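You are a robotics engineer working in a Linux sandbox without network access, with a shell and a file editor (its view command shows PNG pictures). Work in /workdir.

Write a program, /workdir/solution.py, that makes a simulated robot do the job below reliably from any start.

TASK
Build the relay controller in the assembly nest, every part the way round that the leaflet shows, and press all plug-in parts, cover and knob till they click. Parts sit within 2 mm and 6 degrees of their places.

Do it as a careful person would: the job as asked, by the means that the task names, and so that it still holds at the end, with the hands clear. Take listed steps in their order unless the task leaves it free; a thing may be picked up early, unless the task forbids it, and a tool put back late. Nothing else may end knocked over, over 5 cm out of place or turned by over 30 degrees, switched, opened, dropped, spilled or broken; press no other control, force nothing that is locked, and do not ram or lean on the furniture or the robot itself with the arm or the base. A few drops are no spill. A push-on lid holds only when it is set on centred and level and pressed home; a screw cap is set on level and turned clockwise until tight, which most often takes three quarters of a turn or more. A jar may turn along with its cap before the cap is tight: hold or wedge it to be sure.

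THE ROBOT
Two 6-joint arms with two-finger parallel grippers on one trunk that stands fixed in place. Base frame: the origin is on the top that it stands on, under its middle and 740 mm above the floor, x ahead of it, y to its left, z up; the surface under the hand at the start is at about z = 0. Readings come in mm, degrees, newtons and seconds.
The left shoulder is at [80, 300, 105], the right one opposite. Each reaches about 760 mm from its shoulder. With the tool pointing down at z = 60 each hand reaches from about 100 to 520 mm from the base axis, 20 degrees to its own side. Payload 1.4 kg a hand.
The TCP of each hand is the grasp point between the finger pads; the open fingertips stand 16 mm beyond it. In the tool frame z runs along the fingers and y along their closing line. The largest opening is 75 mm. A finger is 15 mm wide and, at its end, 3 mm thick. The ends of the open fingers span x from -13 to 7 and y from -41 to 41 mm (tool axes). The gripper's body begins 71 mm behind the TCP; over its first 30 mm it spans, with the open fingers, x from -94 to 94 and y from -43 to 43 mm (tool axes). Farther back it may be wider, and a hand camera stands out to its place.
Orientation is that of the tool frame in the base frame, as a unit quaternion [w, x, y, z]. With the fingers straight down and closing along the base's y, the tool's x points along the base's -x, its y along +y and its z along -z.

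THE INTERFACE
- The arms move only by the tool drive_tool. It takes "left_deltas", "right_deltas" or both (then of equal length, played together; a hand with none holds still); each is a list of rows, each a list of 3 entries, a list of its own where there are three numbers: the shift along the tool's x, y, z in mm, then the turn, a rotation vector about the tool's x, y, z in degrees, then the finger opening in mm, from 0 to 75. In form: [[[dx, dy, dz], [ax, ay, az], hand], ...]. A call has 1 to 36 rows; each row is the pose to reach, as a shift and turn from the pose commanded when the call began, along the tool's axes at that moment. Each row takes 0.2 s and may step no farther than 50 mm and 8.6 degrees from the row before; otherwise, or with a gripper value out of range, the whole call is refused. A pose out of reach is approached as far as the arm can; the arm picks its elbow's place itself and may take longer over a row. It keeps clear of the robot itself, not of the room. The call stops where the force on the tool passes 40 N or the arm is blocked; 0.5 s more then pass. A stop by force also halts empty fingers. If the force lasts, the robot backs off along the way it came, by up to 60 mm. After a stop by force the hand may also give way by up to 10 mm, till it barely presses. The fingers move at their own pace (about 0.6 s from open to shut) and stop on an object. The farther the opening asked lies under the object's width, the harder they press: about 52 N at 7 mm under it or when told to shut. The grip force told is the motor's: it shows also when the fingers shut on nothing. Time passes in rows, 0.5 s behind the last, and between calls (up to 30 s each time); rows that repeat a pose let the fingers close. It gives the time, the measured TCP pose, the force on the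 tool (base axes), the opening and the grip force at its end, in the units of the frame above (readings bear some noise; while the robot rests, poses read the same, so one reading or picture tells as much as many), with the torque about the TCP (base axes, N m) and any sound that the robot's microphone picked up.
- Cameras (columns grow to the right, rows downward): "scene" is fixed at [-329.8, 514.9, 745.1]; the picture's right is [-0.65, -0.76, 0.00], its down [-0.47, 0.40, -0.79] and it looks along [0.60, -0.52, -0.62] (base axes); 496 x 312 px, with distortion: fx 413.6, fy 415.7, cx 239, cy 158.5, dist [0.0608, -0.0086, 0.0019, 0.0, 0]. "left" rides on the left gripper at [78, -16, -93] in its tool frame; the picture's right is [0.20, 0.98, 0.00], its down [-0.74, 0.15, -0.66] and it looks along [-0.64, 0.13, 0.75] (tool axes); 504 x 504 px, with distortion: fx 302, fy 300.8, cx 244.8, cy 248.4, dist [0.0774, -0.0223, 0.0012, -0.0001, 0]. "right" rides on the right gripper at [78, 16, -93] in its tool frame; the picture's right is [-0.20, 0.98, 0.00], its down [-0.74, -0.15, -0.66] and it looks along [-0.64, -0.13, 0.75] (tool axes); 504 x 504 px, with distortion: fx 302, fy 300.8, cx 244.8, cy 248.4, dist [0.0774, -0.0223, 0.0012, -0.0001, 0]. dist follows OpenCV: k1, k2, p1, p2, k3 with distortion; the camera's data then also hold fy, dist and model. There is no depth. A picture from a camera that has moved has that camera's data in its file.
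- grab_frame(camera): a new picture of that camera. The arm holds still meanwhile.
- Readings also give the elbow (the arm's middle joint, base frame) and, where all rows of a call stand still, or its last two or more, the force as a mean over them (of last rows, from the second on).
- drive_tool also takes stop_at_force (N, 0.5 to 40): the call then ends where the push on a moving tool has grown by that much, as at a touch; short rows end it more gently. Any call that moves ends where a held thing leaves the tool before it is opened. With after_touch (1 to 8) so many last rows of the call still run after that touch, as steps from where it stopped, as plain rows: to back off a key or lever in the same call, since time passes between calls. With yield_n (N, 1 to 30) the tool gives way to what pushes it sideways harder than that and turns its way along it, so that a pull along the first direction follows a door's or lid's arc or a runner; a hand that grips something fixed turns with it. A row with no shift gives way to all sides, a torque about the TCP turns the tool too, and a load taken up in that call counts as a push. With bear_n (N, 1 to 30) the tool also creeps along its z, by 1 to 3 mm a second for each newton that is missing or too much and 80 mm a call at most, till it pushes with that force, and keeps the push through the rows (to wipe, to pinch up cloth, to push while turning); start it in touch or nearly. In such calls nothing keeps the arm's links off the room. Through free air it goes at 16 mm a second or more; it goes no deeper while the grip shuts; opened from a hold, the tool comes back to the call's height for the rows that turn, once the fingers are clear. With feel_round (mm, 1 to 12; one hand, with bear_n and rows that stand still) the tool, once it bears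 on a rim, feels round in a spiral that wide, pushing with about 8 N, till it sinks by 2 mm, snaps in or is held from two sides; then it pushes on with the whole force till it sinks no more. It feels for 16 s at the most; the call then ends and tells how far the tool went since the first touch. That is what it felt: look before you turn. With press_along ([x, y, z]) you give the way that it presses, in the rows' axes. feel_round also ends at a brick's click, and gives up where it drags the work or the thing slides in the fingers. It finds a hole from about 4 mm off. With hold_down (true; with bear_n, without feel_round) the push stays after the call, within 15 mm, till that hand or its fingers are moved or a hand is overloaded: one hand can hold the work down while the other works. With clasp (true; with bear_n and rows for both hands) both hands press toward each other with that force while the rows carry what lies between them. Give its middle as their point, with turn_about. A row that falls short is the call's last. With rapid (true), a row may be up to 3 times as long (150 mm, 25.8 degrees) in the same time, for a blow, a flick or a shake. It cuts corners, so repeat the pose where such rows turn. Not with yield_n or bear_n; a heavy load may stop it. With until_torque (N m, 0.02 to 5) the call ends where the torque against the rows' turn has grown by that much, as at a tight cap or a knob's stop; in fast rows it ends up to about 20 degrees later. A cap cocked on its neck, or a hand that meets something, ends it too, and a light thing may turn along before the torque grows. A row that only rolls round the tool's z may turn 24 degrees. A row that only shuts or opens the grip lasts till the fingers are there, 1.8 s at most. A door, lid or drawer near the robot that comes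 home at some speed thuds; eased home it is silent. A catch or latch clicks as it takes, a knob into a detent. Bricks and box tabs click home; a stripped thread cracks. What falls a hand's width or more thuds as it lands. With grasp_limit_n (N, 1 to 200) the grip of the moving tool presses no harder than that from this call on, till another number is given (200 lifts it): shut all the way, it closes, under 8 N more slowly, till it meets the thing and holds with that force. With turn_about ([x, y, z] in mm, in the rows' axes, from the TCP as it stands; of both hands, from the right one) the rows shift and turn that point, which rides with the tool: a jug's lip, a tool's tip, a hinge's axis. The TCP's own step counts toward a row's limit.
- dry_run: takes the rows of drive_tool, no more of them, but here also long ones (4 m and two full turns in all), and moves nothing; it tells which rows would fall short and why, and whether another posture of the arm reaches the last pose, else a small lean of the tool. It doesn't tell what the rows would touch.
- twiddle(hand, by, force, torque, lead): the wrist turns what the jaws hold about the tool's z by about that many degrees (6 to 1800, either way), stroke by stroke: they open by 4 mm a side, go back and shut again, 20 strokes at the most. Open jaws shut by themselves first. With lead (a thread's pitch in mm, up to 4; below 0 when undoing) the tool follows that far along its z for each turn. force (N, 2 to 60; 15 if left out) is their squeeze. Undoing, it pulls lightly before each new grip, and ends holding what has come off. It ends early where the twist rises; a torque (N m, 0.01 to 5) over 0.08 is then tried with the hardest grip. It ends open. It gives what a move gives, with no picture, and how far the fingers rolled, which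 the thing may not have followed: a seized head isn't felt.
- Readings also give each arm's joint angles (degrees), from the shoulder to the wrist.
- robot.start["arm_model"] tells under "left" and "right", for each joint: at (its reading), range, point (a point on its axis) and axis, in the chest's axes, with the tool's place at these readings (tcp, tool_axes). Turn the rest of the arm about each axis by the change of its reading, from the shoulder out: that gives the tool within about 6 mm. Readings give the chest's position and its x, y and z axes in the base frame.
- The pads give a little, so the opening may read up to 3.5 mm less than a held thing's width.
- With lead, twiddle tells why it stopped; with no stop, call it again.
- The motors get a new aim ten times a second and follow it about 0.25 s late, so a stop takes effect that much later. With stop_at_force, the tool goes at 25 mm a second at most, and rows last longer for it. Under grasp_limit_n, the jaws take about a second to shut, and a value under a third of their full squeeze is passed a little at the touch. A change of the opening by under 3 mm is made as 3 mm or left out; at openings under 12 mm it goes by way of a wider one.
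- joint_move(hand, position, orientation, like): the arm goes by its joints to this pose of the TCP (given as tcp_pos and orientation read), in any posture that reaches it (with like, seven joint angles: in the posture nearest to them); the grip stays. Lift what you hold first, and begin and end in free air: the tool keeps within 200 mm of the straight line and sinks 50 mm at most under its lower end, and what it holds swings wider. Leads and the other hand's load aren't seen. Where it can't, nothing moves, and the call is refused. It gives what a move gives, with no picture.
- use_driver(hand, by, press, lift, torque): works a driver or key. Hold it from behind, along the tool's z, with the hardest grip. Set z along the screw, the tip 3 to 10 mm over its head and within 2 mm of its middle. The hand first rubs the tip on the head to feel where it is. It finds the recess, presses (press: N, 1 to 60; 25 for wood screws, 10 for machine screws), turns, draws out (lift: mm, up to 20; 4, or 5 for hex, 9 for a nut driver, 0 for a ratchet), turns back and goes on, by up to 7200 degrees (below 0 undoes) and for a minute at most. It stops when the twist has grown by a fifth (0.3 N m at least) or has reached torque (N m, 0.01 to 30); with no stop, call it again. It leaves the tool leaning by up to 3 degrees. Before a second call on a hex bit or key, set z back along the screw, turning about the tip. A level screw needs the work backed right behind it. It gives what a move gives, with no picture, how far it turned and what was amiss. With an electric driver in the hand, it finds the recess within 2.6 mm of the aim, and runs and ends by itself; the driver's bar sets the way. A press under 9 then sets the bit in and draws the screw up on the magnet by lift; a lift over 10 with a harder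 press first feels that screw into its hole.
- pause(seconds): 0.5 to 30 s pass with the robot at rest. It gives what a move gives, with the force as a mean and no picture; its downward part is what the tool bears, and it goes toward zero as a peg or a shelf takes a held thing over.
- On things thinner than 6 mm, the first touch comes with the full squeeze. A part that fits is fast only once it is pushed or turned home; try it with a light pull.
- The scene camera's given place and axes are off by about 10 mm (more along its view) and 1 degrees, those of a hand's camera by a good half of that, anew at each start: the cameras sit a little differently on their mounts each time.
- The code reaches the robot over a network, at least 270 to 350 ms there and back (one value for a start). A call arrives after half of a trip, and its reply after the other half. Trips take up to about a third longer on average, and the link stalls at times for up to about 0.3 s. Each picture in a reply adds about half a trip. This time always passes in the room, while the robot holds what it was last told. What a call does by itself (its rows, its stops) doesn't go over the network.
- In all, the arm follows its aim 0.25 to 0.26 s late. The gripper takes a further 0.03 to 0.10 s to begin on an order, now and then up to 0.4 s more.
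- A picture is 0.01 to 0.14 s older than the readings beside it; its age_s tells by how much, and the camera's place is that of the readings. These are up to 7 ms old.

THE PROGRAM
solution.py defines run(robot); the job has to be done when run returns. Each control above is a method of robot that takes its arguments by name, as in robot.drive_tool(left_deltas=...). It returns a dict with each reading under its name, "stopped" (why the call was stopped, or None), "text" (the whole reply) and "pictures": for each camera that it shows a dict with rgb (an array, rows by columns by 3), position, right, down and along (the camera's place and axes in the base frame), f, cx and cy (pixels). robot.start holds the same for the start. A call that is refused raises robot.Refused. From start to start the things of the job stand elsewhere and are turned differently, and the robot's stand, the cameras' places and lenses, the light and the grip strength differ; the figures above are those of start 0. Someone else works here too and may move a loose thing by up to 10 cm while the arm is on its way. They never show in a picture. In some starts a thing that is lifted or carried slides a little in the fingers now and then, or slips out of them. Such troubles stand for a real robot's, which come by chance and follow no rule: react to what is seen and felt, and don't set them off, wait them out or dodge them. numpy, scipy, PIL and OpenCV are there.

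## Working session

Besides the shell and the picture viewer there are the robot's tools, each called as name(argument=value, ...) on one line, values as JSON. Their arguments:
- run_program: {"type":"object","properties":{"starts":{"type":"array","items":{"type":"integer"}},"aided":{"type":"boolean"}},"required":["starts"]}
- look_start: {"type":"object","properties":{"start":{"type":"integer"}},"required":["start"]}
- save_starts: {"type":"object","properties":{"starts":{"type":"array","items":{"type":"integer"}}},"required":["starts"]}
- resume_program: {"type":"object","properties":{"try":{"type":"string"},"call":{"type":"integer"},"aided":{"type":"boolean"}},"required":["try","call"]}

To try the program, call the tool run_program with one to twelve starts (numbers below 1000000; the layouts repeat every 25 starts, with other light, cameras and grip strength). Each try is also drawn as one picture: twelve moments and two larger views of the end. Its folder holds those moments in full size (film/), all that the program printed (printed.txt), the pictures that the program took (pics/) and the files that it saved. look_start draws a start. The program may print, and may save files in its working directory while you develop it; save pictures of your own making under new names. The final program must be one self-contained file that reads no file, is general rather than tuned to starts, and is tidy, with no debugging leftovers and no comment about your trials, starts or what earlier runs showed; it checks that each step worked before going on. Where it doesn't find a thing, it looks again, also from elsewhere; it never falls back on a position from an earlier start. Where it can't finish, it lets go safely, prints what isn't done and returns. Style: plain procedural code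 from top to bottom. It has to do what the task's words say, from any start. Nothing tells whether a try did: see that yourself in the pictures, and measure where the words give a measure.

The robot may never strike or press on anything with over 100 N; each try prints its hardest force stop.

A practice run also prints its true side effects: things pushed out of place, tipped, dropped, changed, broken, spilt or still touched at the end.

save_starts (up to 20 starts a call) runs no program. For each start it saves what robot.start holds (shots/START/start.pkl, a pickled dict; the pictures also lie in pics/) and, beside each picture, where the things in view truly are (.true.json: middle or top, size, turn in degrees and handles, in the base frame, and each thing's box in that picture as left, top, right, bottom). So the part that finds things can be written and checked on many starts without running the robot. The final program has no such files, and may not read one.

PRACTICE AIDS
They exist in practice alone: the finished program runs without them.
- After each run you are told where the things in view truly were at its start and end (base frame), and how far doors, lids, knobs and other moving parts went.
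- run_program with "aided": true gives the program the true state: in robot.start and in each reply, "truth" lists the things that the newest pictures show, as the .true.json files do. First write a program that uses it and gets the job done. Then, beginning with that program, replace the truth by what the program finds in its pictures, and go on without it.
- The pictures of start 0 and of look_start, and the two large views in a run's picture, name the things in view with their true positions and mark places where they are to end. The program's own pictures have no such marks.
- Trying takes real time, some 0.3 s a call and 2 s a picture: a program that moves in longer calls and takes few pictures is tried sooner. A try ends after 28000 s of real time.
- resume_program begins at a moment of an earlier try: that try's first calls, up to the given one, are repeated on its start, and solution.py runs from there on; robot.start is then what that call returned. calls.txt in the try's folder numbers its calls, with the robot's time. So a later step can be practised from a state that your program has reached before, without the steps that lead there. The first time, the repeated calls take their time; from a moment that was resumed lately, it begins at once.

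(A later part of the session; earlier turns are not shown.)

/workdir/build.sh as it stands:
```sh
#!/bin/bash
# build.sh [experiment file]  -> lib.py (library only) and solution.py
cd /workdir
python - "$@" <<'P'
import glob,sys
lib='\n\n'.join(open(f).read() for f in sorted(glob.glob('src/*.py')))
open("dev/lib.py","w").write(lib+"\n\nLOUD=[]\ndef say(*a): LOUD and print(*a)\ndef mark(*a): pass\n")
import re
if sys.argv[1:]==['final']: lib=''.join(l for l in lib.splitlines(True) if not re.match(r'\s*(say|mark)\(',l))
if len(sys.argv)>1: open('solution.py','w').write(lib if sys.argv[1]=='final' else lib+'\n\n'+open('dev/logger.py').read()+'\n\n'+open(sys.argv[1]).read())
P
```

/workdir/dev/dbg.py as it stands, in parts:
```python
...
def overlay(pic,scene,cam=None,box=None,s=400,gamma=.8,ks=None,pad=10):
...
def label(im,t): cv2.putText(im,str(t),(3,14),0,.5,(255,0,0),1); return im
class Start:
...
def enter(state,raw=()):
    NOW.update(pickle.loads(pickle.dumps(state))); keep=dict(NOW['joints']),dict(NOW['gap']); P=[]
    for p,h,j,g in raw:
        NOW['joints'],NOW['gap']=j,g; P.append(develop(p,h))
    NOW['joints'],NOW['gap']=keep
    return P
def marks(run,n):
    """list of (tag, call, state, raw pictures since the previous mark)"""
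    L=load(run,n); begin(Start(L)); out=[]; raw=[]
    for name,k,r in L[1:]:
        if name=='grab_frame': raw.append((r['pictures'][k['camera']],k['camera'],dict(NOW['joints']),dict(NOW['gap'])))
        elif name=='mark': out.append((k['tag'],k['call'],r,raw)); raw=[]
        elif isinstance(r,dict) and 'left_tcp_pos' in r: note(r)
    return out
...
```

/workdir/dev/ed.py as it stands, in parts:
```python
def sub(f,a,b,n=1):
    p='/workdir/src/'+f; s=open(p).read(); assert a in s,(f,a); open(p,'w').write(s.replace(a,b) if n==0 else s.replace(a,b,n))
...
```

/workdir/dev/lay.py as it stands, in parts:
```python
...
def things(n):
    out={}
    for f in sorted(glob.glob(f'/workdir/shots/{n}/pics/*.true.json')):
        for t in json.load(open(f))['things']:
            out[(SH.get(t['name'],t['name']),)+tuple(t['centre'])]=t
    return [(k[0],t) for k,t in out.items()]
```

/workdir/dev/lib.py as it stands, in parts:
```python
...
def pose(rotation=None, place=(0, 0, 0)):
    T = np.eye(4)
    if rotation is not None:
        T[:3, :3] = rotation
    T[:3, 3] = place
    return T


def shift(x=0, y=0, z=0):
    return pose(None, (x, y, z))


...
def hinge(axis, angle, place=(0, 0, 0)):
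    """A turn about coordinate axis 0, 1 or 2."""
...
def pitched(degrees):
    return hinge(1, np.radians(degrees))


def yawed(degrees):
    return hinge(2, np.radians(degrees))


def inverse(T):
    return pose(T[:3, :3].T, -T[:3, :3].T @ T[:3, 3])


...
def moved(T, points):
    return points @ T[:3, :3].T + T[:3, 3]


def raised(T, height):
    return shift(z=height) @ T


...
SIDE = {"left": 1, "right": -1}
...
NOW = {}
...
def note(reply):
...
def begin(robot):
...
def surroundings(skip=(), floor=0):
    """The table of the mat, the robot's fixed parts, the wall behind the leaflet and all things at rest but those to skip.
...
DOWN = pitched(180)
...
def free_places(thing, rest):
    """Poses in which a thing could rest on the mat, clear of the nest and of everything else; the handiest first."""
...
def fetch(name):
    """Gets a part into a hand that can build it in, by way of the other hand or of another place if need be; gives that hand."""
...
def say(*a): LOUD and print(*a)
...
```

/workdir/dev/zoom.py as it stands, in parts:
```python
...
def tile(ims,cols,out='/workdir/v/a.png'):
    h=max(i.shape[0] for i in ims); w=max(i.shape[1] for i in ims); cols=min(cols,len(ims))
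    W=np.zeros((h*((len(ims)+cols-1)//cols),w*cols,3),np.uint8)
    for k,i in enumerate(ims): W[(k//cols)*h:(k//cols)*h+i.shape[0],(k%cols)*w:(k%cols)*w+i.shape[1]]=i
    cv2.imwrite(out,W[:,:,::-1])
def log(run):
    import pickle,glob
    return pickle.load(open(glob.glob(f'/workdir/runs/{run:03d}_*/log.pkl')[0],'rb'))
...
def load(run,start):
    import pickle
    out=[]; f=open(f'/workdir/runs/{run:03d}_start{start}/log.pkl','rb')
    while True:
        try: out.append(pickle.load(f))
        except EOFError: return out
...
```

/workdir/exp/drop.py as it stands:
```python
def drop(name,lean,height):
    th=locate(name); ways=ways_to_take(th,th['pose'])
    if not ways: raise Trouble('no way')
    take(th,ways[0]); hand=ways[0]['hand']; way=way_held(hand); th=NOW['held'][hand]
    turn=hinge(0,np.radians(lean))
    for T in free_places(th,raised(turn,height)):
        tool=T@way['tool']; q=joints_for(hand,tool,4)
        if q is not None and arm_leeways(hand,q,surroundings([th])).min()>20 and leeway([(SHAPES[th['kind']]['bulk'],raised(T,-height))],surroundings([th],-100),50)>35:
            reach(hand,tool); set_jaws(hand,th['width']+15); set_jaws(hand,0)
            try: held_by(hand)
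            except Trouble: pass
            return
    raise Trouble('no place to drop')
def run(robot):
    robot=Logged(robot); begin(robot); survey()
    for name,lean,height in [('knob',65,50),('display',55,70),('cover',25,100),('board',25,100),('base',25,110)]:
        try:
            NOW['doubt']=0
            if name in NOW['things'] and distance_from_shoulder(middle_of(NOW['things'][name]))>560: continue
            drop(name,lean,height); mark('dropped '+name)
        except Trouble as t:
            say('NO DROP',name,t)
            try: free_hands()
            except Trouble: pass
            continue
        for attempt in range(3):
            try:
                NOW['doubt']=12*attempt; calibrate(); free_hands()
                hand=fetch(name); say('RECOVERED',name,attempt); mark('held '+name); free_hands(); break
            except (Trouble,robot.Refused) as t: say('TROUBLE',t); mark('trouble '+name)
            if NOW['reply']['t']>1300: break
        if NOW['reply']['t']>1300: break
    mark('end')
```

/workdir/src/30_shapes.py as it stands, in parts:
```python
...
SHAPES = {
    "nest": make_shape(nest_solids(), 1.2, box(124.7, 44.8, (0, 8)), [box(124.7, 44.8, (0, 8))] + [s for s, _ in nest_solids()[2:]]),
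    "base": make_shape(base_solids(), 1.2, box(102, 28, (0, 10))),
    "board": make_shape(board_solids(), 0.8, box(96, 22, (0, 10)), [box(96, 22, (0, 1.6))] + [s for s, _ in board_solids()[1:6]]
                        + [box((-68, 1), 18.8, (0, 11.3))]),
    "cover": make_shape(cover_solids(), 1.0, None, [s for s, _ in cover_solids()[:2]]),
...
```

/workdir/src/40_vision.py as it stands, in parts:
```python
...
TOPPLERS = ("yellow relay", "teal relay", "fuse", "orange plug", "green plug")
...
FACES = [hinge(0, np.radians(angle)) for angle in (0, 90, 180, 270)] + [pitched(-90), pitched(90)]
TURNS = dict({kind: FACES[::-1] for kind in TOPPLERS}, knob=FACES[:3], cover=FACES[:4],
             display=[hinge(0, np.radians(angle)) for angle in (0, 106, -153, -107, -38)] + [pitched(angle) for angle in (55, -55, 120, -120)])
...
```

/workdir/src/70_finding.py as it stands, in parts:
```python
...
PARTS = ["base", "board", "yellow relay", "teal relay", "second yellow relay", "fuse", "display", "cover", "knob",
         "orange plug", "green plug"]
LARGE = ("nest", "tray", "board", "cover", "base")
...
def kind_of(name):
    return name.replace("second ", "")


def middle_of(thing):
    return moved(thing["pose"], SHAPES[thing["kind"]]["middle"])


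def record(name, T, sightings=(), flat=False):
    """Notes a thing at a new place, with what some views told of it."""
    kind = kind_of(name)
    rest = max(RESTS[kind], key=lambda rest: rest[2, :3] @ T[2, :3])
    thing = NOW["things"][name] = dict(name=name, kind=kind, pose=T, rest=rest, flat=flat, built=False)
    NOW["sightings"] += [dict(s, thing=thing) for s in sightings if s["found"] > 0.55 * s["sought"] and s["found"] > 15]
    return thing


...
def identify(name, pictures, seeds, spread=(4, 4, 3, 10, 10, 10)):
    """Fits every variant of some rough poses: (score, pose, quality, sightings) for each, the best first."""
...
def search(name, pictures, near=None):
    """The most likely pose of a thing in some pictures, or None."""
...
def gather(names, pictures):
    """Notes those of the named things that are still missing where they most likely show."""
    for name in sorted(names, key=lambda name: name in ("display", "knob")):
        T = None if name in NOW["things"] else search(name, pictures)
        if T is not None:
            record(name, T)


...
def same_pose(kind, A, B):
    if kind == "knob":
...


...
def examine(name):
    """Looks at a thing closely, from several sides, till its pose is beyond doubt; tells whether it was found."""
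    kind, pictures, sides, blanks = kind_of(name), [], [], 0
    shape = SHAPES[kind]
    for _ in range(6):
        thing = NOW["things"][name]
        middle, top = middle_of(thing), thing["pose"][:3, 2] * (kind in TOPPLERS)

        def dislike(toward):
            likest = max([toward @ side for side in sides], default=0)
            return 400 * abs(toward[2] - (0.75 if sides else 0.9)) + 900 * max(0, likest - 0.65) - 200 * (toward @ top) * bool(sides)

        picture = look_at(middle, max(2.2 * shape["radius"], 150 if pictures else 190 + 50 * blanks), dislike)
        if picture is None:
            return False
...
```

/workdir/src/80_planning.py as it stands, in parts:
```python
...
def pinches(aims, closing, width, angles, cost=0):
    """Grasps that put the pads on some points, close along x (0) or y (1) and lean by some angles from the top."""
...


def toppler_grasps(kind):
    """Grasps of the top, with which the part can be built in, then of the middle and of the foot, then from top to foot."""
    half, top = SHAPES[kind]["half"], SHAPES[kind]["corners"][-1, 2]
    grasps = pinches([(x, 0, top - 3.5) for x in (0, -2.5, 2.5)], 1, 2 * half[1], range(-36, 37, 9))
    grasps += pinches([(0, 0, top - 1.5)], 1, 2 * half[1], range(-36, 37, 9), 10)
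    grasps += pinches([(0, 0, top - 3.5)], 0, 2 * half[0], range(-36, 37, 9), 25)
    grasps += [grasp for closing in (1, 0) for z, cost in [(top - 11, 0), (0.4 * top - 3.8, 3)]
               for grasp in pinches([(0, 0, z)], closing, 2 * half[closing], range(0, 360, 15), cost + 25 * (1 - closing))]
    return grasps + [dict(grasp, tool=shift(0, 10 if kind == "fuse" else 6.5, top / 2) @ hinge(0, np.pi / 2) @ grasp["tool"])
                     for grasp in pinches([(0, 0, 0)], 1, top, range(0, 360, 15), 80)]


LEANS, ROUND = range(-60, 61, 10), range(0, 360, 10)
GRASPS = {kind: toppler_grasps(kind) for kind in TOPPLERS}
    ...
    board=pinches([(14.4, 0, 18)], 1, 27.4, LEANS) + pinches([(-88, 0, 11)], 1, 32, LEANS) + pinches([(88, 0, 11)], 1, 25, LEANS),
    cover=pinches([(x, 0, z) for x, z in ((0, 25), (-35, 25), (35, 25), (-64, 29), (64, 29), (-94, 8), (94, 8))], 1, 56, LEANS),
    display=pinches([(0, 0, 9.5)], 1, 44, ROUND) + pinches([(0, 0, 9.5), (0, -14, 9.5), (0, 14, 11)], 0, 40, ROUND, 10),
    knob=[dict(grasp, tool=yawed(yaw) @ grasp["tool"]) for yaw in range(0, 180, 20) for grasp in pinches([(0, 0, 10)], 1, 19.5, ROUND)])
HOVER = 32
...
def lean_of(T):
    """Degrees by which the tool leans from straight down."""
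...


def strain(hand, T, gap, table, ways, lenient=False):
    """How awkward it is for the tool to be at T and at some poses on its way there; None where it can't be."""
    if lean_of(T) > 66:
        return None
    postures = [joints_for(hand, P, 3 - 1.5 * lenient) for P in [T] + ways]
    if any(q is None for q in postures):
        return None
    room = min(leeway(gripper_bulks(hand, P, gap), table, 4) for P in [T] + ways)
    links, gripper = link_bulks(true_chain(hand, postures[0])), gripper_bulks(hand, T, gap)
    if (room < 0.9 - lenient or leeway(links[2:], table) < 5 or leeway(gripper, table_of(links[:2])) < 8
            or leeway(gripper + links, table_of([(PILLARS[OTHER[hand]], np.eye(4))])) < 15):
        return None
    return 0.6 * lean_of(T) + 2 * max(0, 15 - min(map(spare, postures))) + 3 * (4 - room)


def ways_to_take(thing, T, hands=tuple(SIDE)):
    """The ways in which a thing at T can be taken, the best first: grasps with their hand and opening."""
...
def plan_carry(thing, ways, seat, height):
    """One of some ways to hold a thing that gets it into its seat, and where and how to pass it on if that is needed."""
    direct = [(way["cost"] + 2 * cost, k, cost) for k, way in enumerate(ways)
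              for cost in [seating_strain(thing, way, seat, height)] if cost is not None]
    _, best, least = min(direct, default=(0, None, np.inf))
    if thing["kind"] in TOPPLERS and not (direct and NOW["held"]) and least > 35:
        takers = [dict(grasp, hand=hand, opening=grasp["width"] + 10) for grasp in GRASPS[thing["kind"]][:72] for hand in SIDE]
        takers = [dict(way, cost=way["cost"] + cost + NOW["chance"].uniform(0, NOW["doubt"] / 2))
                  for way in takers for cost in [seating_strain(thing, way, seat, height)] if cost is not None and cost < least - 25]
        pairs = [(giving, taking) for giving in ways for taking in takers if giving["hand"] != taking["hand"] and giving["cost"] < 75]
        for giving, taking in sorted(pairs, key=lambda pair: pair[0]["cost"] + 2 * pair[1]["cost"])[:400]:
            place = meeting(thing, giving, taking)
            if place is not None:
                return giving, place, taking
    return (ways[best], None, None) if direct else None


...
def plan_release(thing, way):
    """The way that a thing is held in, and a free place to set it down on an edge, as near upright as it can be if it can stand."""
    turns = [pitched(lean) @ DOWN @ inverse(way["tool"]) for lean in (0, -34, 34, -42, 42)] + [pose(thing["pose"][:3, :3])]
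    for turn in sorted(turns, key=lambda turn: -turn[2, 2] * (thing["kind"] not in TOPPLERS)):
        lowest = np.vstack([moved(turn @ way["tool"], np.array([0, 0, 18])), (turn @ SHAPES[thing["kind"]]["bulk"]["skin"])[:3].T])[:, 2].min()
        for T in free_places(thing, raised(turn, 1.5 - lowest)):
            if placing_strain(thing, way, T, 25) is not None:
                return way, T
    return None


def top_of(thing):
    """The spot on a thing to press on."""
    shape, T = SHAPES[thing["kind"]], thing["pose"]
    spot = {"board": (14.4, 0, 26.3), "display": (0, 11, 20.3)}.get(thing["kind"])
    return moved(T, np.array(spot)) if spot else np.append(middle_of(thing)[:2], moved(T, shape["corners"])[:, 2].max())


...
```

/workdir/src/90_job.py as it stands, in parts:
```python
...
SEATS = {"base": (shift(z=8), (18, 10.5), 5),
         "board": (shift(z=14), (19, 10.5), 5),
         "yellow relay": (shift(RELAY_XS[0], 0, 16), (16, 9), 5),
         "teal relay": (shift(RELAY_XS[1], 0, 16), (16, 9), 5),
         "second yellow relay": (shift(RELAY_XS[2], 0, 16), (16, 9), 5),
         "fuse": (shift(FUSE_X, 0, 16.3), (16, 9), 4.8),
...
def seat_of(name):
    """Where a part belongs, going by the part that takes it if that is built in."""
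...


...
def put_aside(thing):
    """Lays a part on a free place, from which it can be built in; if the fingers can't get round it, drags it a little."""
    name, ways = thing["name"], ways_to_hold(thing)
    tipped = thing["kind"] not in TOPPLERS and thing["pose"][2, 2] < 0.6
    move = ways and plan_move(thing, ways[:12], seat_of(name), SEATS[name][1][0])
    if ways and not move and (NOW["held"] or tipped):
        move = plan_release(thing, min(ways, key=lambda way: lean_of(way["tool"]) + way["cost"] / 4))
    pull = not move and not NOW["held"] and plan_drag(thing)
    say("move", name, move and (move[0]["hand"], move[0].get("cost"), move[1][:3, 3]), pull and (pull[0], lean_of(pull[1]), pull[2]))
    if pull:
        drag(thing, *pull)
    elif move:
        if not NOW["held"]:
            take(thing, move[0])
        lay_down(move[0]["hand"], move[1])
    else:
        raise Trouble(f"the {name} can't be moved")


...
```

```bash
cd /workdir/dev; python - <<'E'
from ed import *
sub('40_vision.py','knob=FACES[:3]','knob=FACES')
sub('80_planning.py','''    return grasps + [dict(grasp, tool=shift(0, 10 if kind == "fuse" else 6.5, top / 2) @ hinge(0, np.pi / 2) @ grasp["tool"])
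                     for grasp in pinches([(0, 0, 0)], 1, top, range(0, 360, 15), 80)]
''','''    return grasps + end_pinches([(0, 10 if kind == "fuse" else 6.5)], top, range(0, 360, 15), 80)
''')
sub('80_planning.py','''def toppler_grasps(kind):''','''def end_pinches(spots, height, angles, cost):
    """Grasps from a thing's top to its foot at some spots, from the -y side at an angle of zero."""
    return [dict(grasp, tool=shift(*spot, height / 2) @ hinge(0, np.pi / 2) @ grasp["tool"])
            for spot in spots for grasp in pinches([(0, 0, 0)], 1, height, angles, cost)]


def toppler_grasps(kind):''')
sub('80_planning.py','''(-94, 8), (94, 8))], 1, 56, LEANS),''','''(-94, 8), (94, 8))], 1, 56, LEANS)
    + pinches([(x, 0, 7) for x in (-35, 35)], 1, 56, range(150, 211, 10))
    + [grasp for y, angles in ((-20, range(-30, 31, 10)), (20, range(150, 211, 10))) for grasp in end_pinches([(-25, y), (0, y), (25, y)], 38.3, angles, 30)],''')
sub('80_planning.py','''def strain(hand, T''','''def is_upset(thing):
    """Whether a thing lies on its side or on its top."""
    return thing["kind"] in TOPPLERS or thing["pose"][2, 2] < 0.6


def strain(hand, T''')
sub('80_planning.py','''    if thing["kind"] in TOPPLERS and not (direct''','''    if is_upset(thing) and not (direct''')
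sub('80_planning.py','''        takers = [dict(grasp, hand=hand, opening=grasp["width"] + 10) for grasp in GRASPS[thing["kind"]][:72] for hand in SIDE]
''','''        from_top = [grasp for grasp in GRASPS[thing["kind"]] if lean_of(grasp["tool"]) < 38][:72]
        takers = [dict(grasp, hand=hand, opening=grasp["width"] + 10) for grasp in from_top for hand in SIDE]
''')
sub('80_planning.py','''    turns = [pitched(lean) @ DOWN @ inverse(way["tool"]) for lean in (0, -34, 34, -42, 42)] + [pose(thing["pose"][:3, :3])]
''','''    leans = [hinge(axis, np.radians(angle)) for axis, angles in ((1, (0, -34, 34, -42, 42)), (0, (-52, 52))) for angle in angles]
    turns = [lean @ DOWN @ inverse(way["tool"]) for lean in leans] + [pose(thing["pose"][:3, :3])]
''')
sub('80_planning.py','''    spot = {"board": (14.4, 0, 26.3), "display": (0, 11, 20.3)}.get(thing["kind"])
    return moved(T, np.array(spot)) if spot else np.append(middle_of(thing)[:2], moved(T, shape["corners"])[:, 2].max())
''','''    spot = {"board": (14.4, 0, 26.3), "display": (0, 11, 20.3)}.get(thing["kind"]) if T[2, 2] > 0.9 else None
    return moved(T, np.array(spot)) if spot else np.append(middle_of(thing)[:2], moved(T, shape["dots"][:, :3])[:, 2].max())
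''')
sub('90_job.py','''    tipped = thing["kind"] not in TOPPLERS and thing["pose"][2, 2] < 0.6
''','')
sub('90_job.py','''(NOW["held"] or tipped)''','''(NOW["held"] or is_upset(thing) and thing["kind"] not in TOPPLERS)''')
E
cd ..; ./build.sh; cd dev; export OMP_NUM_THREADS=1; cat > t_upset.py <<'E'
from dbg import *
name=sys.argv[1]; ims=[]
for n in map(int,sys.argv[2:]):
    M=marks(27,n); i=[m[0] for m in M].index('dropped '+name); P=enter(M[i][2],M[i+1][3][:3]); NOW['doubt']=12
    m=middle_of(NOW['things'][name]); shape=SHAPES[name]; out=[]
    for group in ([P[0]],[P[1]],P[:2]):
        t=time.time(); T=search(name,group,(m,125))
        if T is None: out.append('none'); continue
        r=identify(name,group,[T]+[T@shift(x) for x in (-36,-24,-12,12,24,36) if name in LARGE]); T=r[0][1]
        lead=r[0][0]-max([x[0] for x in r if not same_pose(name,x[1],T)],default=-1e3)
        out.append('q %.2f lead %d %s %s %.1fs'%(r[0][2],lead,moved(T,shape['middle']).round(),T[2,:3].round(2),time.time()-t))
        if len(group)==1: ims.append(label(cv2.resize(overlay(group[0],[(shape,T)],s=300,pad=25),(300,300)),n))
    print(n,' | '.join(out))
    if T is not None:
        th=record(name,T); t=time.time(); ways=ways_to_take(th,T); plan=plan_carry(th,ways,seat_of(name),SEATS[name][1][0])
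        print('   ways',len(ways),'plan',plan and (plan[0]['hand'],round(plan[0]['cost']),round(lean_of(plan[0]['tool'])),plan[2] and round(plan[2]['cost'])),'%.1fs'%(time.time()-t))
        if ways:
            rel=plan_release(th,min(ways,key=lambda way: lean_of(way["tool"]) + way["cost"] / 4)); print('   release',rel and rel[1][2,:3])
tile(ims,5)
E
python t_upset.py display 501 511 513 519 520 522; cp ../v/a.png ../v/b.png; python t_upset.py knob 501 511 519 522;  python t_upset.py cover 513 522
```

```text
501 q 0.74 lead 661 [ 435. -160.   16.] [ 0.84 -0.01  0.54] 0.3s | q 0.33 lead 6 [ 419. -173.   20.] [ 0.09 -0.69  0.72] 0.3s | q 0.35 lead 73 [ 437. -154.   11.] [-0.07  0.4   0.91] 0.5s
   ways 34 plan ('left', 49, 20, None) 0.1s
   release [0. 0. 1.]
511 q 0.54 lead 151 [ 471. -134.   11.] [ 0.25 -0.56 -0.79] 0.2s | q 0.52 lead 62 [ 475. -135.   10.] [ 0.22  0.19 -0.96] 0.2s | q 0.81 lead 12 [ 479. -136.   20.] [-0.01  0.82 -0.57] 0.4s
   ways 16 plan ('left', 46, 170, 6) 0.2s
   release [-0.    0.99 -0.14]
513 q 0.77 lead 16 [208. 215.  22.] [-0.02 -0.43 -0.9 ] 0.2s | q 0.80 lead 5 [209. 217.  18.] [ 0.04 -0.37 -0.93] 0.2s | q 0.70 lead 0 [206. 220.  16.] [ 0.06 -0.37 -0.93] 0.4s
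   ways 27 plan ('left', 27, 180, 8) 0.3s
   release [ 0.99  0.   -0.14]
519 q 0.79 lead 1153 [215. 317.   8.] [-0.01 -0.01  1.  ] 0.2s | q 0.52 lead 246 [214. 323.   4.] [ 0.18 -0.49  0.85] 0.2s | q 0.76 lead 1828 [214. 317.   8.] [-0. -0.  1.] 0.5s
   ways 20 plan ('left', 23, 0, None) 0.1s
   release [0. 0. 1.]
520 q 0.77 lead 13 [158.  26.   7.] [-0.21  0.5  -0.84] 0.2s | q 0.70 lead 143 [154.  24.  13.] [ 0.01 -0.38 -0.92] 0.2s | q 0.74 lead 52 [155.  22.  14.] [ 0.01 -0.38 -0.92] 0.4s
   ways 43 plan ('left', 24, 140, 2) 0.3s
   release [ 0.   -0.93  0.37]
522 q 0.73 lead 261 [257. 306.  21.] [-0.01 -0.95 -0.3 ] 0.2s | q 0.63 lead 200 [256. 307.  16.] [ 0.02 -0.97 -0.24] 0.1s | q 0.73 lead 401 [256. 306.  20.] [-0.01 -0.95 -0.3 ] 0.4s
   ways 45 plan ('left', 12, 110, 5) 0.3s
   release [-0.   -0.47  0.88]
501 none | q 0.66 lead 18 [360.  80.  17.] [0.85 0.27 0.46] 0.2s | q 0.65 lead 10 [358.  81.   8.] [ 0.99  0.1  -0.04] 0.3s
   ways 15 plan None 0.3s
   release [0.31 0.   0.95]
511 none | none | none
519 q 0.81 lead 184 [464.  39.   6.] [-0.02 -0.03  1.  ] 0.2s | q 0.79 lead 97 [467.  38.   7.] [0.04 0.02 1.  ] 0.2s | q 0.81 lead 272 [467.  40.   4.] [-0.02 -0.02  1.  ] 0.4s
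   ways 9 plan ('left', 40, 30, None) 0.1s
   release [-0.02 -0.02  1.  ]
522 q 0.78 lead 21 [ 461. -179.    8.] [ 1.    0.05 -0.05] 0.2s | q 0.83 lead 21 [ 462. -177.    6.] [0.08 1.   0.01] 0.2s | q 0.82 lead 62 [ 462. -178.    6.] [0.99 0.1  0.01] 0.4s
   ways 1 plan None 0.2s
   release [0.85 0.   0.53]
513 q 0.75 lead 347 [246. 251.  24.] [0.01 1.   0.  ] 0.8s | q 0.89 lead 72 [247. 251.  25.] [-0.01 -1.    0.02] 0.9s | q 0.88 lead 961 [247. 251.  24.] [-0.01 -1.    0.01] 1.6s
   ways 41 plan ('left', 36, 90, 2) 0.3s
   release [-0.01 -1.    0.01]
522 q 0.85 lead 2546 [262. 372.  20.] [ 0.   -0.02  1.  ] 1.0s | q 0.86 lead 2553 [262. 372.  19.] [-0.   -0.01  1.  ] 1.0s | q 0.85 lead 5140 [262. 372.  19.] [ 0.   -0.01  1.  ] 1.9s
   ways 35 plan None 0.1s
   release [0. 0. 1.]
```

View /workdir/v/b.png

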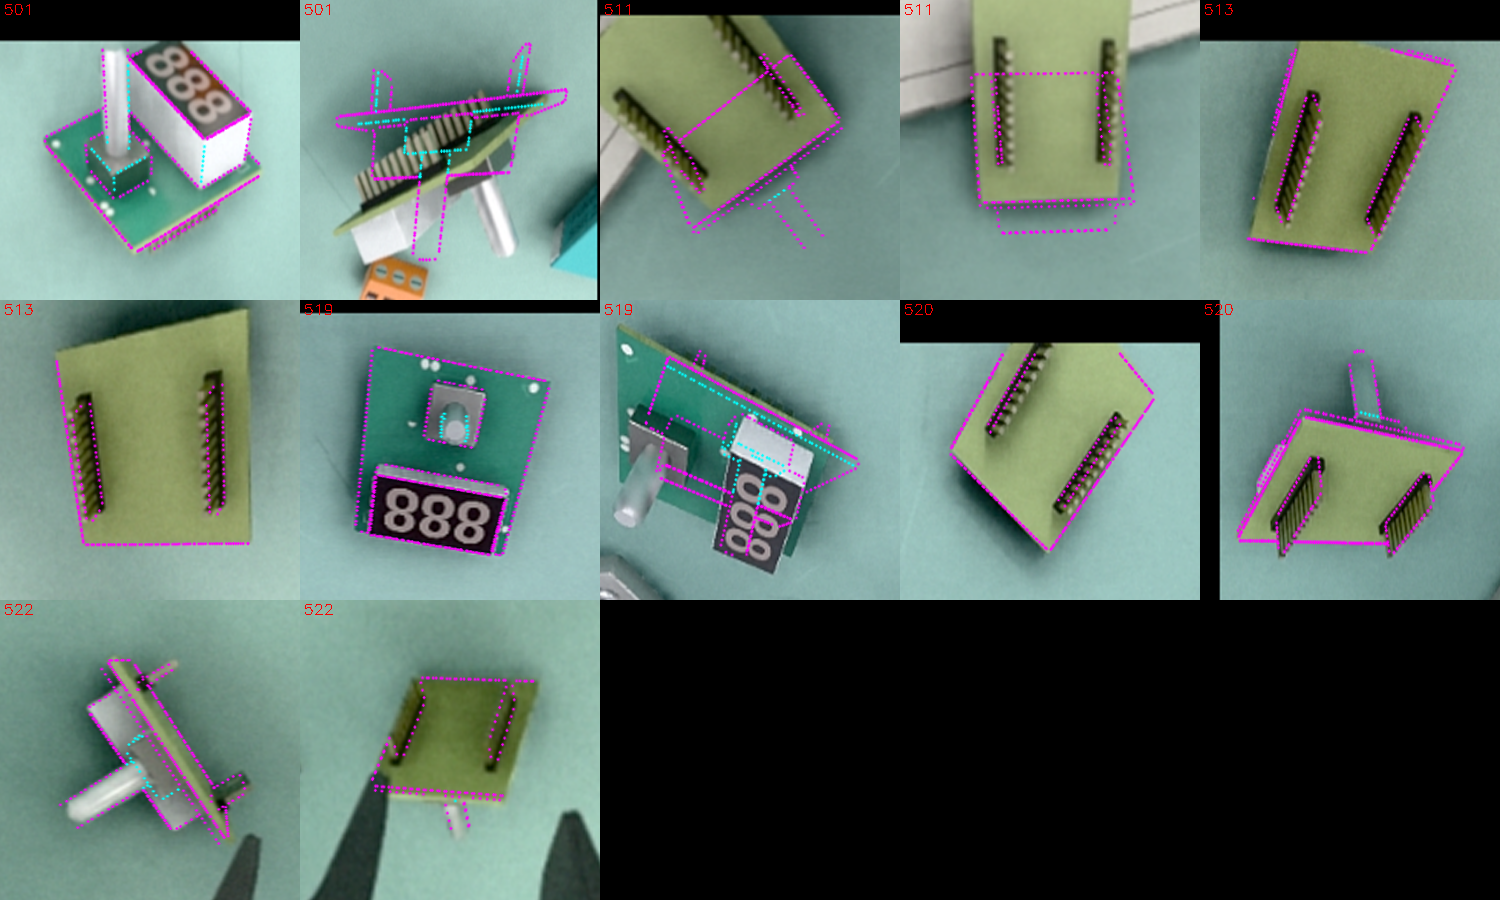

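```bash
cd /workdir/dev; python - <<'E'
from ed import *
sub('80_planning.py','''    leans = [hinge(axis, np.radians(angle)) for axis, angles in ((1, (0, -34, 34, -42, 42)), (0, (-52, 52))) for angle in angles]
    turns = [lean @ DOWN @ inverse(way["tool"]) for lean in leans] + [pose(thing["pose"][:3, :3])]
''','''    turns = [pitched(lean) @ DOWN @ inverse(way["tool"]) for lean in (0, -34, 34, -42, 42)] + [pose(thing["pose"][:3, :3])]
''')
sub('80_planning.py','''def is_upset(thing):
    """Whether a thing lies on its side or on its top."""
    return thing["kind"] in TOPPLERS or thing["pose"][2, 2] < 0.6


''','')
sub('70_finding.py','''def record(name''','''def is_upset(thing):
    """Whether a thing lies on its side or on its top."""
    return thing["kind"] in TOPPLERS or thing["pose"][2, 2] < 0.6


def record(name''')
sub('70_finding.py','''thing["pose"][:3, 2] * (kind in TOPPLERS)''','''thing["pose"][:3, 2] * is_upset(thing)''')
E
cd ..; ./build.sh; cd dev; cat > t_survey.py <<'E'
from dbg import *
import glob,re,lay
lay.SH['rework bin']='rework'
KIND={'yellow':'yellow relay','teal':'teal relay','green':'green plug','orange':'orange plug'}
def first(run,n):
    f=open(f'/workdir/runs/{run:03d}_start{n}/log.pkl','rb'); L0=pickle.load(f); begin(Start([L0])); raw=[]
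    while True:
        name,k,r=pickle.load(f)
        if name=='grab_frame': raw.append((r['pictures'][k['camera']],k['camera'],dict(NOW['joints']),dict(NOW['gap'])))
        elif name=='mark': return r,raw
        elif isinstance(r,dict) and 'left_tcp_pos' in r: note(r)
for d in sorted(glob.glob('/workdir/runs/'+sys.argv[1])):
    run,n=map(int,re.findall(r'(\d+)_start(\d+)',d)[0]); st,raw=first(run,n); P=enter(st,raw[-12:])
    old={k:middle_of(t) for k,t in NOW['things'].items()}
    for k in list(NOW['things']):
        if k not in LARGE and k!='leaflet': del NOW['things'][k]
    gather(["bin"] + PARTS + ["second bin"],P); N=inverse(NOW['things']['nest']['pose']); out=[]
    tr=[(KIND.get(k,k),np.array(t['centre'])) for k,t in lay.things(n%25)]
    for k in PARTS:
        if k not in NOW['things']: out.append(k+' MISSING'); continue
        m=middle_of(NOW['things'][k]); c=[np.linalg.norm((m-p)[:2]) for kk,p in tr if kk==kind_of(k)]
        o=min([np.linalg.norm((m-p)[:2]) for kk,p in old.items() if kind_of(kk)==kind_of(k)],default=-1)
        if c and min(c)>40 or o>20: out.append('%s off %d (old differs %d)'%(k,min(c,default=-1),o))
    print(run,n,[moved(N,middle_of(NOW['things'][k])).round()[:2].tolist() for k in ('bin','second bin') if k in NOW['things']],out,flush=True)
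E
export OMP_NUM_THREADS=1; (python t_survey.py '024_*' > /tmp/s1.txt 2>&1 &); python t_survey.py '02[57]_*' > /tmp/s2.txt 2>&1; cat /tmp/s1.txt /tmp/s2.txt
```

```text
24 403 [[501.0, 338.0], [-733.0, 311.0]] []
24 404 [[507.0, 330.0], [-715.0, 356.0]] []
24 407 [[495.0, 334.0]] []
24 408 [[506.0, 335.0]] []
24 409 [[-828.0, 338.0], [469.0, 352.0]] []
24 410 [[504.0, 338.0], [-712.0, 326.0]] []
24 413 [[494.0, 317.0], [-825.0, 325.0]] []
24 414 [[501.0, 340.0], [-729.0, 275.0]] []
24 417 [[504.0, 341.0], [-732.0, 291.0]] []
24 418 [[501.0, 330.0], [-701.0, 290.0]] []
24 423 [[506.0, 330.0], [-814.0, 331.0]] []
24 424 [[502.0, 337.0], [-739.0, 313.0]] []
25 501 [[501.0, 332.0], [-729.0, 274.0]] []
25 503 [[505.0, 328.0]] []
25 506 [[509.0, 334.0], [-815.0, 336.0]] []
25 509 [[491.0, 306.0], [-817.0, 301.0]] []
25 511 [[501.0, 331.0], [-815.0, 329.0]] ['second yellow relay off 148 (old differs 1)']
25 514 [[498.0, 339.0], [-727.0, 267.0]] []
25 516 [[501.0, 333.0], [-714.0, 273.0]] ['display off 5 (old differs 672)']
25 517 [[498.0, 335.0]] []
25 519 [[502.0, 327.0], [-740.0, 280.0]] []
25 520 [[498.0, 328.0], [-811.0, 326.0]] []
25 521 [[501.0, 336.0], [-719.0, 287.0]] []
25 523 [[505.0, 330.0], [-822.0, 338.0]] []
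27 501 [[505.0, 327.0], [-723.0, 302.0]] []
27 511 [[508.0, 330.0], [-824.0, 335.0]] ['second yellow relay off 146 (old differs 2)']
27 513 [[498.0, 325.0], [-814.0, 337.0]] []
27 519 [[506.0, 334.0], [-730.0, 306.0]] []
27 520 [[497.0, 332.0], [-798.0, 320.0]] []
27 522 [[508.0, 332.0], [-821.0, 338.0]] []
```

```bash
cd /workdir; python - <<'E'
s=open('exp/drop.py').read()
s=s.replace("for T in free_places(th,raised(turn,height)):\n","for T in [raised(T,height)@turn@yawed(0) for T in free_places(th,np.eye(4))]+[raised(T,height)@inverse(turn) for T in free_places(th,np.eye(4))]:\n")
s=s.replace("surroundings([th],-100),50)>35","surroundings([th],-100),50)>15")
s=s.replace("[('knob',65,50),('display',55,70),('cover',25,100),('board',25,100),('base',25,110)]","[('cover',38,90),('display',45,70),('display',-45,60),('knob',60,40)]")
s=s.replace("hand=fetch(name); say('RECOVERED',name,attempt)","hand=fetch(name); say('RECOVERED',name,attempt); NOW['doubt']=0")
open('exp/drop.py','w').write(s)
E
./build.sh exp/drop.py
```

```text
(no output)
```

run_program(starts=[501,511,519,520,522,513])

```text
start 501: the program ran to its end; ended at 387 s after 202 calls; force stops 0; side effects: none; picture: runs/028_start501/film.png
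truly, at the start (base frame, mm): dark grey housing base middle [185.0, 88.0, 7.0], turned 103.0 degrees; blue main board middle [415.0, 311.0, 13.0], turned -67.0 degrees; teal plug-in relay middle [407.0, -114.0, 7.0], turned 126.0 degrees; yellow plug-in relay middle [173.0, -144.0, 7.0], turned 173.0 degrees; red fuse carrier middle [317.0, -268.0, 5.0], turned -72.0 degrees; green terminal plug middle [242.0, -269.0, 7.0], turned 77.0 degrees; orange terminal plug middle [491.0, -123.0, 7.0], turned 33.0 degrees; small display board middle [469.0, -204.0, 18.0], turned -98.0 degrees; pale grey housing cover middle [207.0, 366.0, 20.0], turned -95.0 degrees; black knob middle [400.0, 55.0, 8.0], turned -98.0 degrees; foam kit tray middle [300.0, -140.0, 7.0], turned -90.0 degrees; controller leaflet middle [618.0, 150.0, 133.0], turned -89.0 degrees; finished goods bin middle [635.0, -370.0, 30.0], turned -90.0 degrees
truly, at the end (base frame, mm): dark grey housing base middle [185.0, 88.0, 7.0], turned 103.0 degrees; blue main board middle [415.0, 311.0, 13.0], turned -67.0 degrees; yellow plug-in relay middle [436.0, 4.0, 7.0], turned 46.0 degrees; yellow plug-in relay middle [173.0, -144.0, 7.0], turned 173.0 degrees; red fuse carrier middle [317.0, -268.0, 5.0], turned -72.0 degrees; green terminal plug middle [242.0, -269.0, 7.0], turned 77.0 degrees; small display board middle [424.0, -227.0, 18.0], turned -177.0 degrees; pale grey housing cover middle [270.0, 441.0, 20.0], turned -132.0 degrees; black knob middle [416.0, 83.0, 8.0], turned -142.0 degrees; controller leaflet middle [618.0, 150.0, 133.0], turned -89.0 degrees; foam kit tray middle [300.0, -140.0, 7.0], turned -90.0 degrees

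start 511: the program ran to its end; ended at 449 s after 211 calls; force stops 0; side effects: none; picture: runs/028_start511/film.png
truly, at the start (base frame, mm): dark grey housing base middle [166.0, 37.0, 7.0], turned -114.0 degrees; blue main board middle [288.0, 227.0, 13.0], turned -85.0 degrees; yellow plug-in relay middle [532.0, -452.0, 7.0], turned 25.0 degrees; teal plug-in relay middle [432.0, -484.0, 7.0], turned -96.0 degrees; yellow plug-in relay middle [398.0, -368.0, 7.0], turned -12.0 degrees; red fuse carrier middle [201.0, -197.0, 5.0], turned 126.0 degrees; green terminal plug middle [220.0, -122.0, 7.0], turned -43.0 degrees; orange terminal plug middle [98.0, -115.0, 7.0], turned -68.0 degrees; small display board middle [423.0, -269.0, 18.0], turned -145.0 degrees; pale grey housing cover middle [456.0, 218.0, 20.0], turned -92.0 degrees; black knob middle [417.0, -45.0, 8.0], turned -46.0 degrees; foam kit tray middle [300.0, -340.0, 7.0], turned -90.0 degrees; controller leaflet middle [609.0, -29.0, 133.0], turned -91.0 degrees; finished goods bin middle [635.0, -570.0, 30.0], turned -90.0 degrees
truly, at the end (base frame, mm): dark grey housing base middle [166.0, 37.0, 7.0], turned -114.0 degrees; blue main board middle [288.0, 227.0, 13.0], turned -85.0 degrees; yellow plug-in relay middle [532.0, -452.0, 7.0], turned 25.0 degrees; teal plug-in relay middle [432.0, -484.0, 7.0], turned -96.0 degrees; yellow plug-in relay middle [398.0, -368.0, 7.0], turned -12.0 degrees; red fuse carrier middle [201.0, -197.0, 5.0], turned 126.0 degrees; green terminal plug middle [220.0, -122.0, 7.0], turned -43.0 degrees; orange terminal plug middle [98.0, -115.0, 7.0], turned -68.0 degrees; small display board middle [432.0, 91.0, 18.0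], turned 149.0 degrees; pale grey housing cover middle [391.0, 354.0, 20.0], turned 100.0 degrees; black knob middle [434.0, -2.0, 8.0], turned -138.0 degrees; controller leaflet middle [609.0, -29.0, 133.0], turned -91.0 degrees; foam kit tray middle [300.0, -340.0, 7.0], turned -90.0 degrees

start 519: the program ran to its end; ended at 371 s after 177 calls; force stops 0; side effects: none; picture: runs/028_start519/film.png
truly, at the start (base frame, mm): dark grey housing base middle [169.0, 77.0, 7.0], turned 88.0 degrees; blue main board middle [327.0, 427.0, 13.0], turned -65.0 degrees; yellow plug-in relay middle [421.0, 234.0, 7.0], turned 60.0 degrees; teal plug-in relay middle [243.0, 91.0, 10.0], turned -180.0 degrees; yellow plug-in relay middle [392.0, 101.0, 7.0], turned -13.0 degrees; red fuse carrier middle [360.0, -299.0, 5.0], turned 38.0 degrees; green terminal plug middle [466.0, -157.0, 7.0], turned -56.0 degrees; orange terminal plug middle [255.0, -341.0, 7.0], turned 135.0 degrees; small display board middle [491.0, -232.0, 18.0], turned 40.0 degrees; pale grey housing cover middle [445.0, 451.0, 20.0], turned 97.0 degrees; black knob middle [205.0, -126.0, 8.0], turned -136.0 degrees; foam kit tray middle [300.0, -140.0, 7.0], turned -90.0 degrees; controller leaflet middle [588.0, 109.0, 133.0], turned -91.0 degrees; finished goods bin middle [635.0, -370.0, 30.0], turned -90.0 degrees
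truly, at the end (base frame, mm): dark grey housing base middle [169.0, 77.0, 7.0], turned 88.0 degrees; blue main board middle [327.0, 427.0, 13.0], turned -65.0 degrees; yellow plug-in relay middle [421.0, 234.0, 7.0], turned 60.0 degrees; teal plug-in relay middle [243.0, 91.0, 10.0], turned -180.0 degrees; yellow plug-in relay middle [392.0, 101.0, 7.0], turned -13.0 degrees; red fuse carrier middle [360.0, -299.0, 5.0], turned 38.0 degrees; green terminal plug middle [466.0, -157.0, 7.0], turned -56.0 degrees; orange terminal plug middle [255.0, -341.0, 7.0], turned 135.0 degrees; small display board middle [407.0, 40.0, 18.0], turned 10.0 degrees; pale grey housing cover middle [214.0, 380.0, 20.0], turned -84.0 degrees; black knob middle [419.0, -61.0, 8.0], turned 49.0 degrees; foam kit tray middle [300.0, -140.0, 7.0], turned -90.0 degrees; controller leaflet middle [588.0, 109.0, 133.0], turned -91.0 degrees; finished goods bin middle [635.0, -370.0, 30.0], turned -90.0 degrees

start 520: the program ran to its end; ended at 324 s after 158 calls; force stops 0; side effects: none; picture: runs/028_start520/film.png
truly, at the start (base frame, mm): dark grey housing base middle [178.0, 241.0, 7.0], turned -79.0 degrees; blue main board middle [338.0, 288.0, 13.0], turned -90.0 degrees; yellow plug-in relay middle [572.0, -299.0, 7.0], turned -69.0 degrees; teal plug-in relay middle [456.0, 63.0, 7.0], turned 58.0 degrees; yellow plug-in relay middle [94.0, -82.0, 7.0], turned 5.0 degrees; red fuse carrier middle [92.0, -146.0, 5.0], turned 103.0 degrees; green terminal plug middle [437.0, -168.0, 7.0], turned 133.0 degrees; orange terminal plug middle [150.0, -243.0, 7.0], turned 85.0 degrees; small display board middle [152.0, 17.0, 18.0], turned 69.0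 degrees; pale grey housing cover middle [455.0, 220.0, 20.0], turned 89.0 degrees; black knob middle [343.0, -111.0, 8.0], turned 95.0 degrees; foam kit tray middle [300.0, -240.0, 7.0], turned -90.0 degrees; finished goods bin middle [635.0, -470.0, 30.0], turned -90.0 degrees; controller leaflet middle [608.0, 17.0, 133.0], turned -89.0 degrees
truly, at the end (base frame, mm): dark grey housing base middle [178.0, 241.0, 7.0], turned -79.0 degrees; blue main board middle [338.0, 288.0, 13.0], turned -90.0 degrees; teal plug-in relay middle [456.0, 63.0, 7.0], turned 58.0 degrees; yellow plug-in relay middle [94.0, -82.0, 7.0], turned 5.0 degrees; red fuse carrier middle [92.0, -146.0, 5.0], turned 103.0 degrees; green terminal plug middle [437.0, -168.0, 7.0], turned 133.0 degrees; orange terminal plug middle [150.0, -243.0, 7.0], turned 85.0 degrees; small display board middle [414.0, -32.0, 18.0], turned -153.0 degrees; pale grey housing cover middle [430.0, 212.0, 20.0], turned 71.0 degrees; black knob middle [184.0, -5.0, 8.0], turned 105.0 degrees; foam kit tray middle [300.0, -240.0, 7.0], turned -90.0 degrees; controller leaflet middle [608.0, 17.0, 133.0], turned -89.0 degrees

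start 522: the program ran to its end; ended at 369 s after 178 calls; force stops 0; side effects: none; picture: runs/028_start522/film.png
truly, at the start (base frame, mm): dark grey housing base middle [149.0, 143.0, 7.0], turned 170.0 degrees; blue main board middle [350.0, 210.0, 13.0], turned -90.0 degrees; yellow plug-in relay middle [512.0, -471.0, 7.0], turned -48.0 degrees; yellow plug-in relay middle [418.0, -112.0, 7.0], turned 76.0 degrees; red fuse carrier middle [378.0, -51.0, 5.0], turned -38.0 degrees; green terminal plug middle [399.0, 6.0, 7.0], turned -2.0 degrees; orange terminal plug middle [388.0, -496.0, 7.0], turned 7.0 degrees; small display board middle [417.0, -394.0, 18.0], turned -166.0 degrees; pale grey housing cover middle [495.0, 267.0, 20.0], turned -131.0 degrees; black knob middle [216.0, -142.0, 8.0], turned 37.0 degrees; foam kit tray middle [300.0, -340.0, 7.0], turned -90.0 degrees; controller leaflet middle [602.0, -113.0, 133.0], turned -88.0 degrees; finished goods bin middle [635.0, -570.0, 30.0], turned -90.0 degrees
truly, at the end (base frame, mm): dark grey housing base middle [149.0, 143.0, 7.0], turned 170.0 degrees; blue main board middle [350.0, 210.0, 13.0], turned -90.0 degrees; yellow plug-in relay middle [418.0, -112.0, 7.0], turned 76.0 degrees; red fuse carrier middle [378.0, -51.0, 5.0], turned -38.0 degrees; green terminal plug middle [399.0, 6.0, 7.0], turned -2.0 degrees; orange terminal plug middle [388.0, -496.0, 7.0], turned 7.0 degrees; small display board middle [178.0, -7.0, 18.0], turned 166.0 degrees; pale grey housing cover middle [279.0, 376.0, 20.0], turned 30.0 degrees; black knob middle [196.0, 43.0, 8.0], turned 153.0 degrees; foam kit tray middle [300.0, -340.0, 7.0], turned -90.0 degrees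; controller leaflet middle [602.0, -113.0, 133.0], turned -88.0 degrees

start 513: the program ran to its end; ended at 362 s after 176 calls; force stops 0; side effects: none; picture: runs/028_start513/film.png
truly, at the start (base frame, mm): dark grey housing base middle [90.0, 127.0, 7.0], turned 163.0 degrees; blue main board middle [361.0, 247.0, 13.0], turned -93.0 degrees; yellow plug-in relay middle [417.0, -346.0, 7.0], turned -132.0 degrees; teal plug-in relay middle [197.0, -304.0, 7.0], turned 28.0 degrees; yellow plug-in relay middle [453.0, -82.0, 7.0], turned 139.0 degrees; red fuse carrier middle [348.0, -67.0, 13.0], turned -20.0 degrees; green terminal plug middle [212.0, 3.0, 7.0], turned 0.0 degrees; orange terminal plug middle [440.0, -231.0, 7.0], turned -25.0 degrees; small display board middle [487.0, -453.0, 18.0], turned -86.0 degrees; pale grey housing cover middle [441.0, 197.0, 20.0], turned -86.0 degrees; black knob middle [535.0, -336.0, 8.0], turned 87.0 degrees; foam kit tray middle [300.0, -340.0, 7.0], turned -90.0 degrees; controller leaflet middle [606.0, -90.0, 133.0], turned -88.0 degrees; finished goods bin middle [635.0, -570.0, 30.0], turned -90.0 degrees
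truly, at the end (base frame, mm): dark grey housing base middle [90.0, 127.0, 7.0], turned 163.0 degrees; blue main board middle [361.0, 247.0, 13.0], turned -93.0 degrees; yellow plug-in relay middle [417.0, -346.0, 7.0], turned -132.0 degrees; teal plug-in relay middle [197.0, -304.0, 7.0], turned 28.0 degrees; green terminal plug middle [212.0, 3.0, 7.0], turned 0.0 degrees; orange terminal plug middle [440.0, -231.0, 7.0], turned -25.0 degrees; small display board middle [239.0, 218.0, 18.0], turned -120.0 degrees; pale grey housing cover middle [425.0, 97.0, 20.0], turned -93.0 degrees; black knob middle [315.0, 102.0, 8.0], turned -57.0 degrees; foam kit tray middle [300.0, -340.0, 7.0], turned -90.0 degrees; controller leaflet middle [606.0, -90.0, 133.0], turned -88.0 degrees
```

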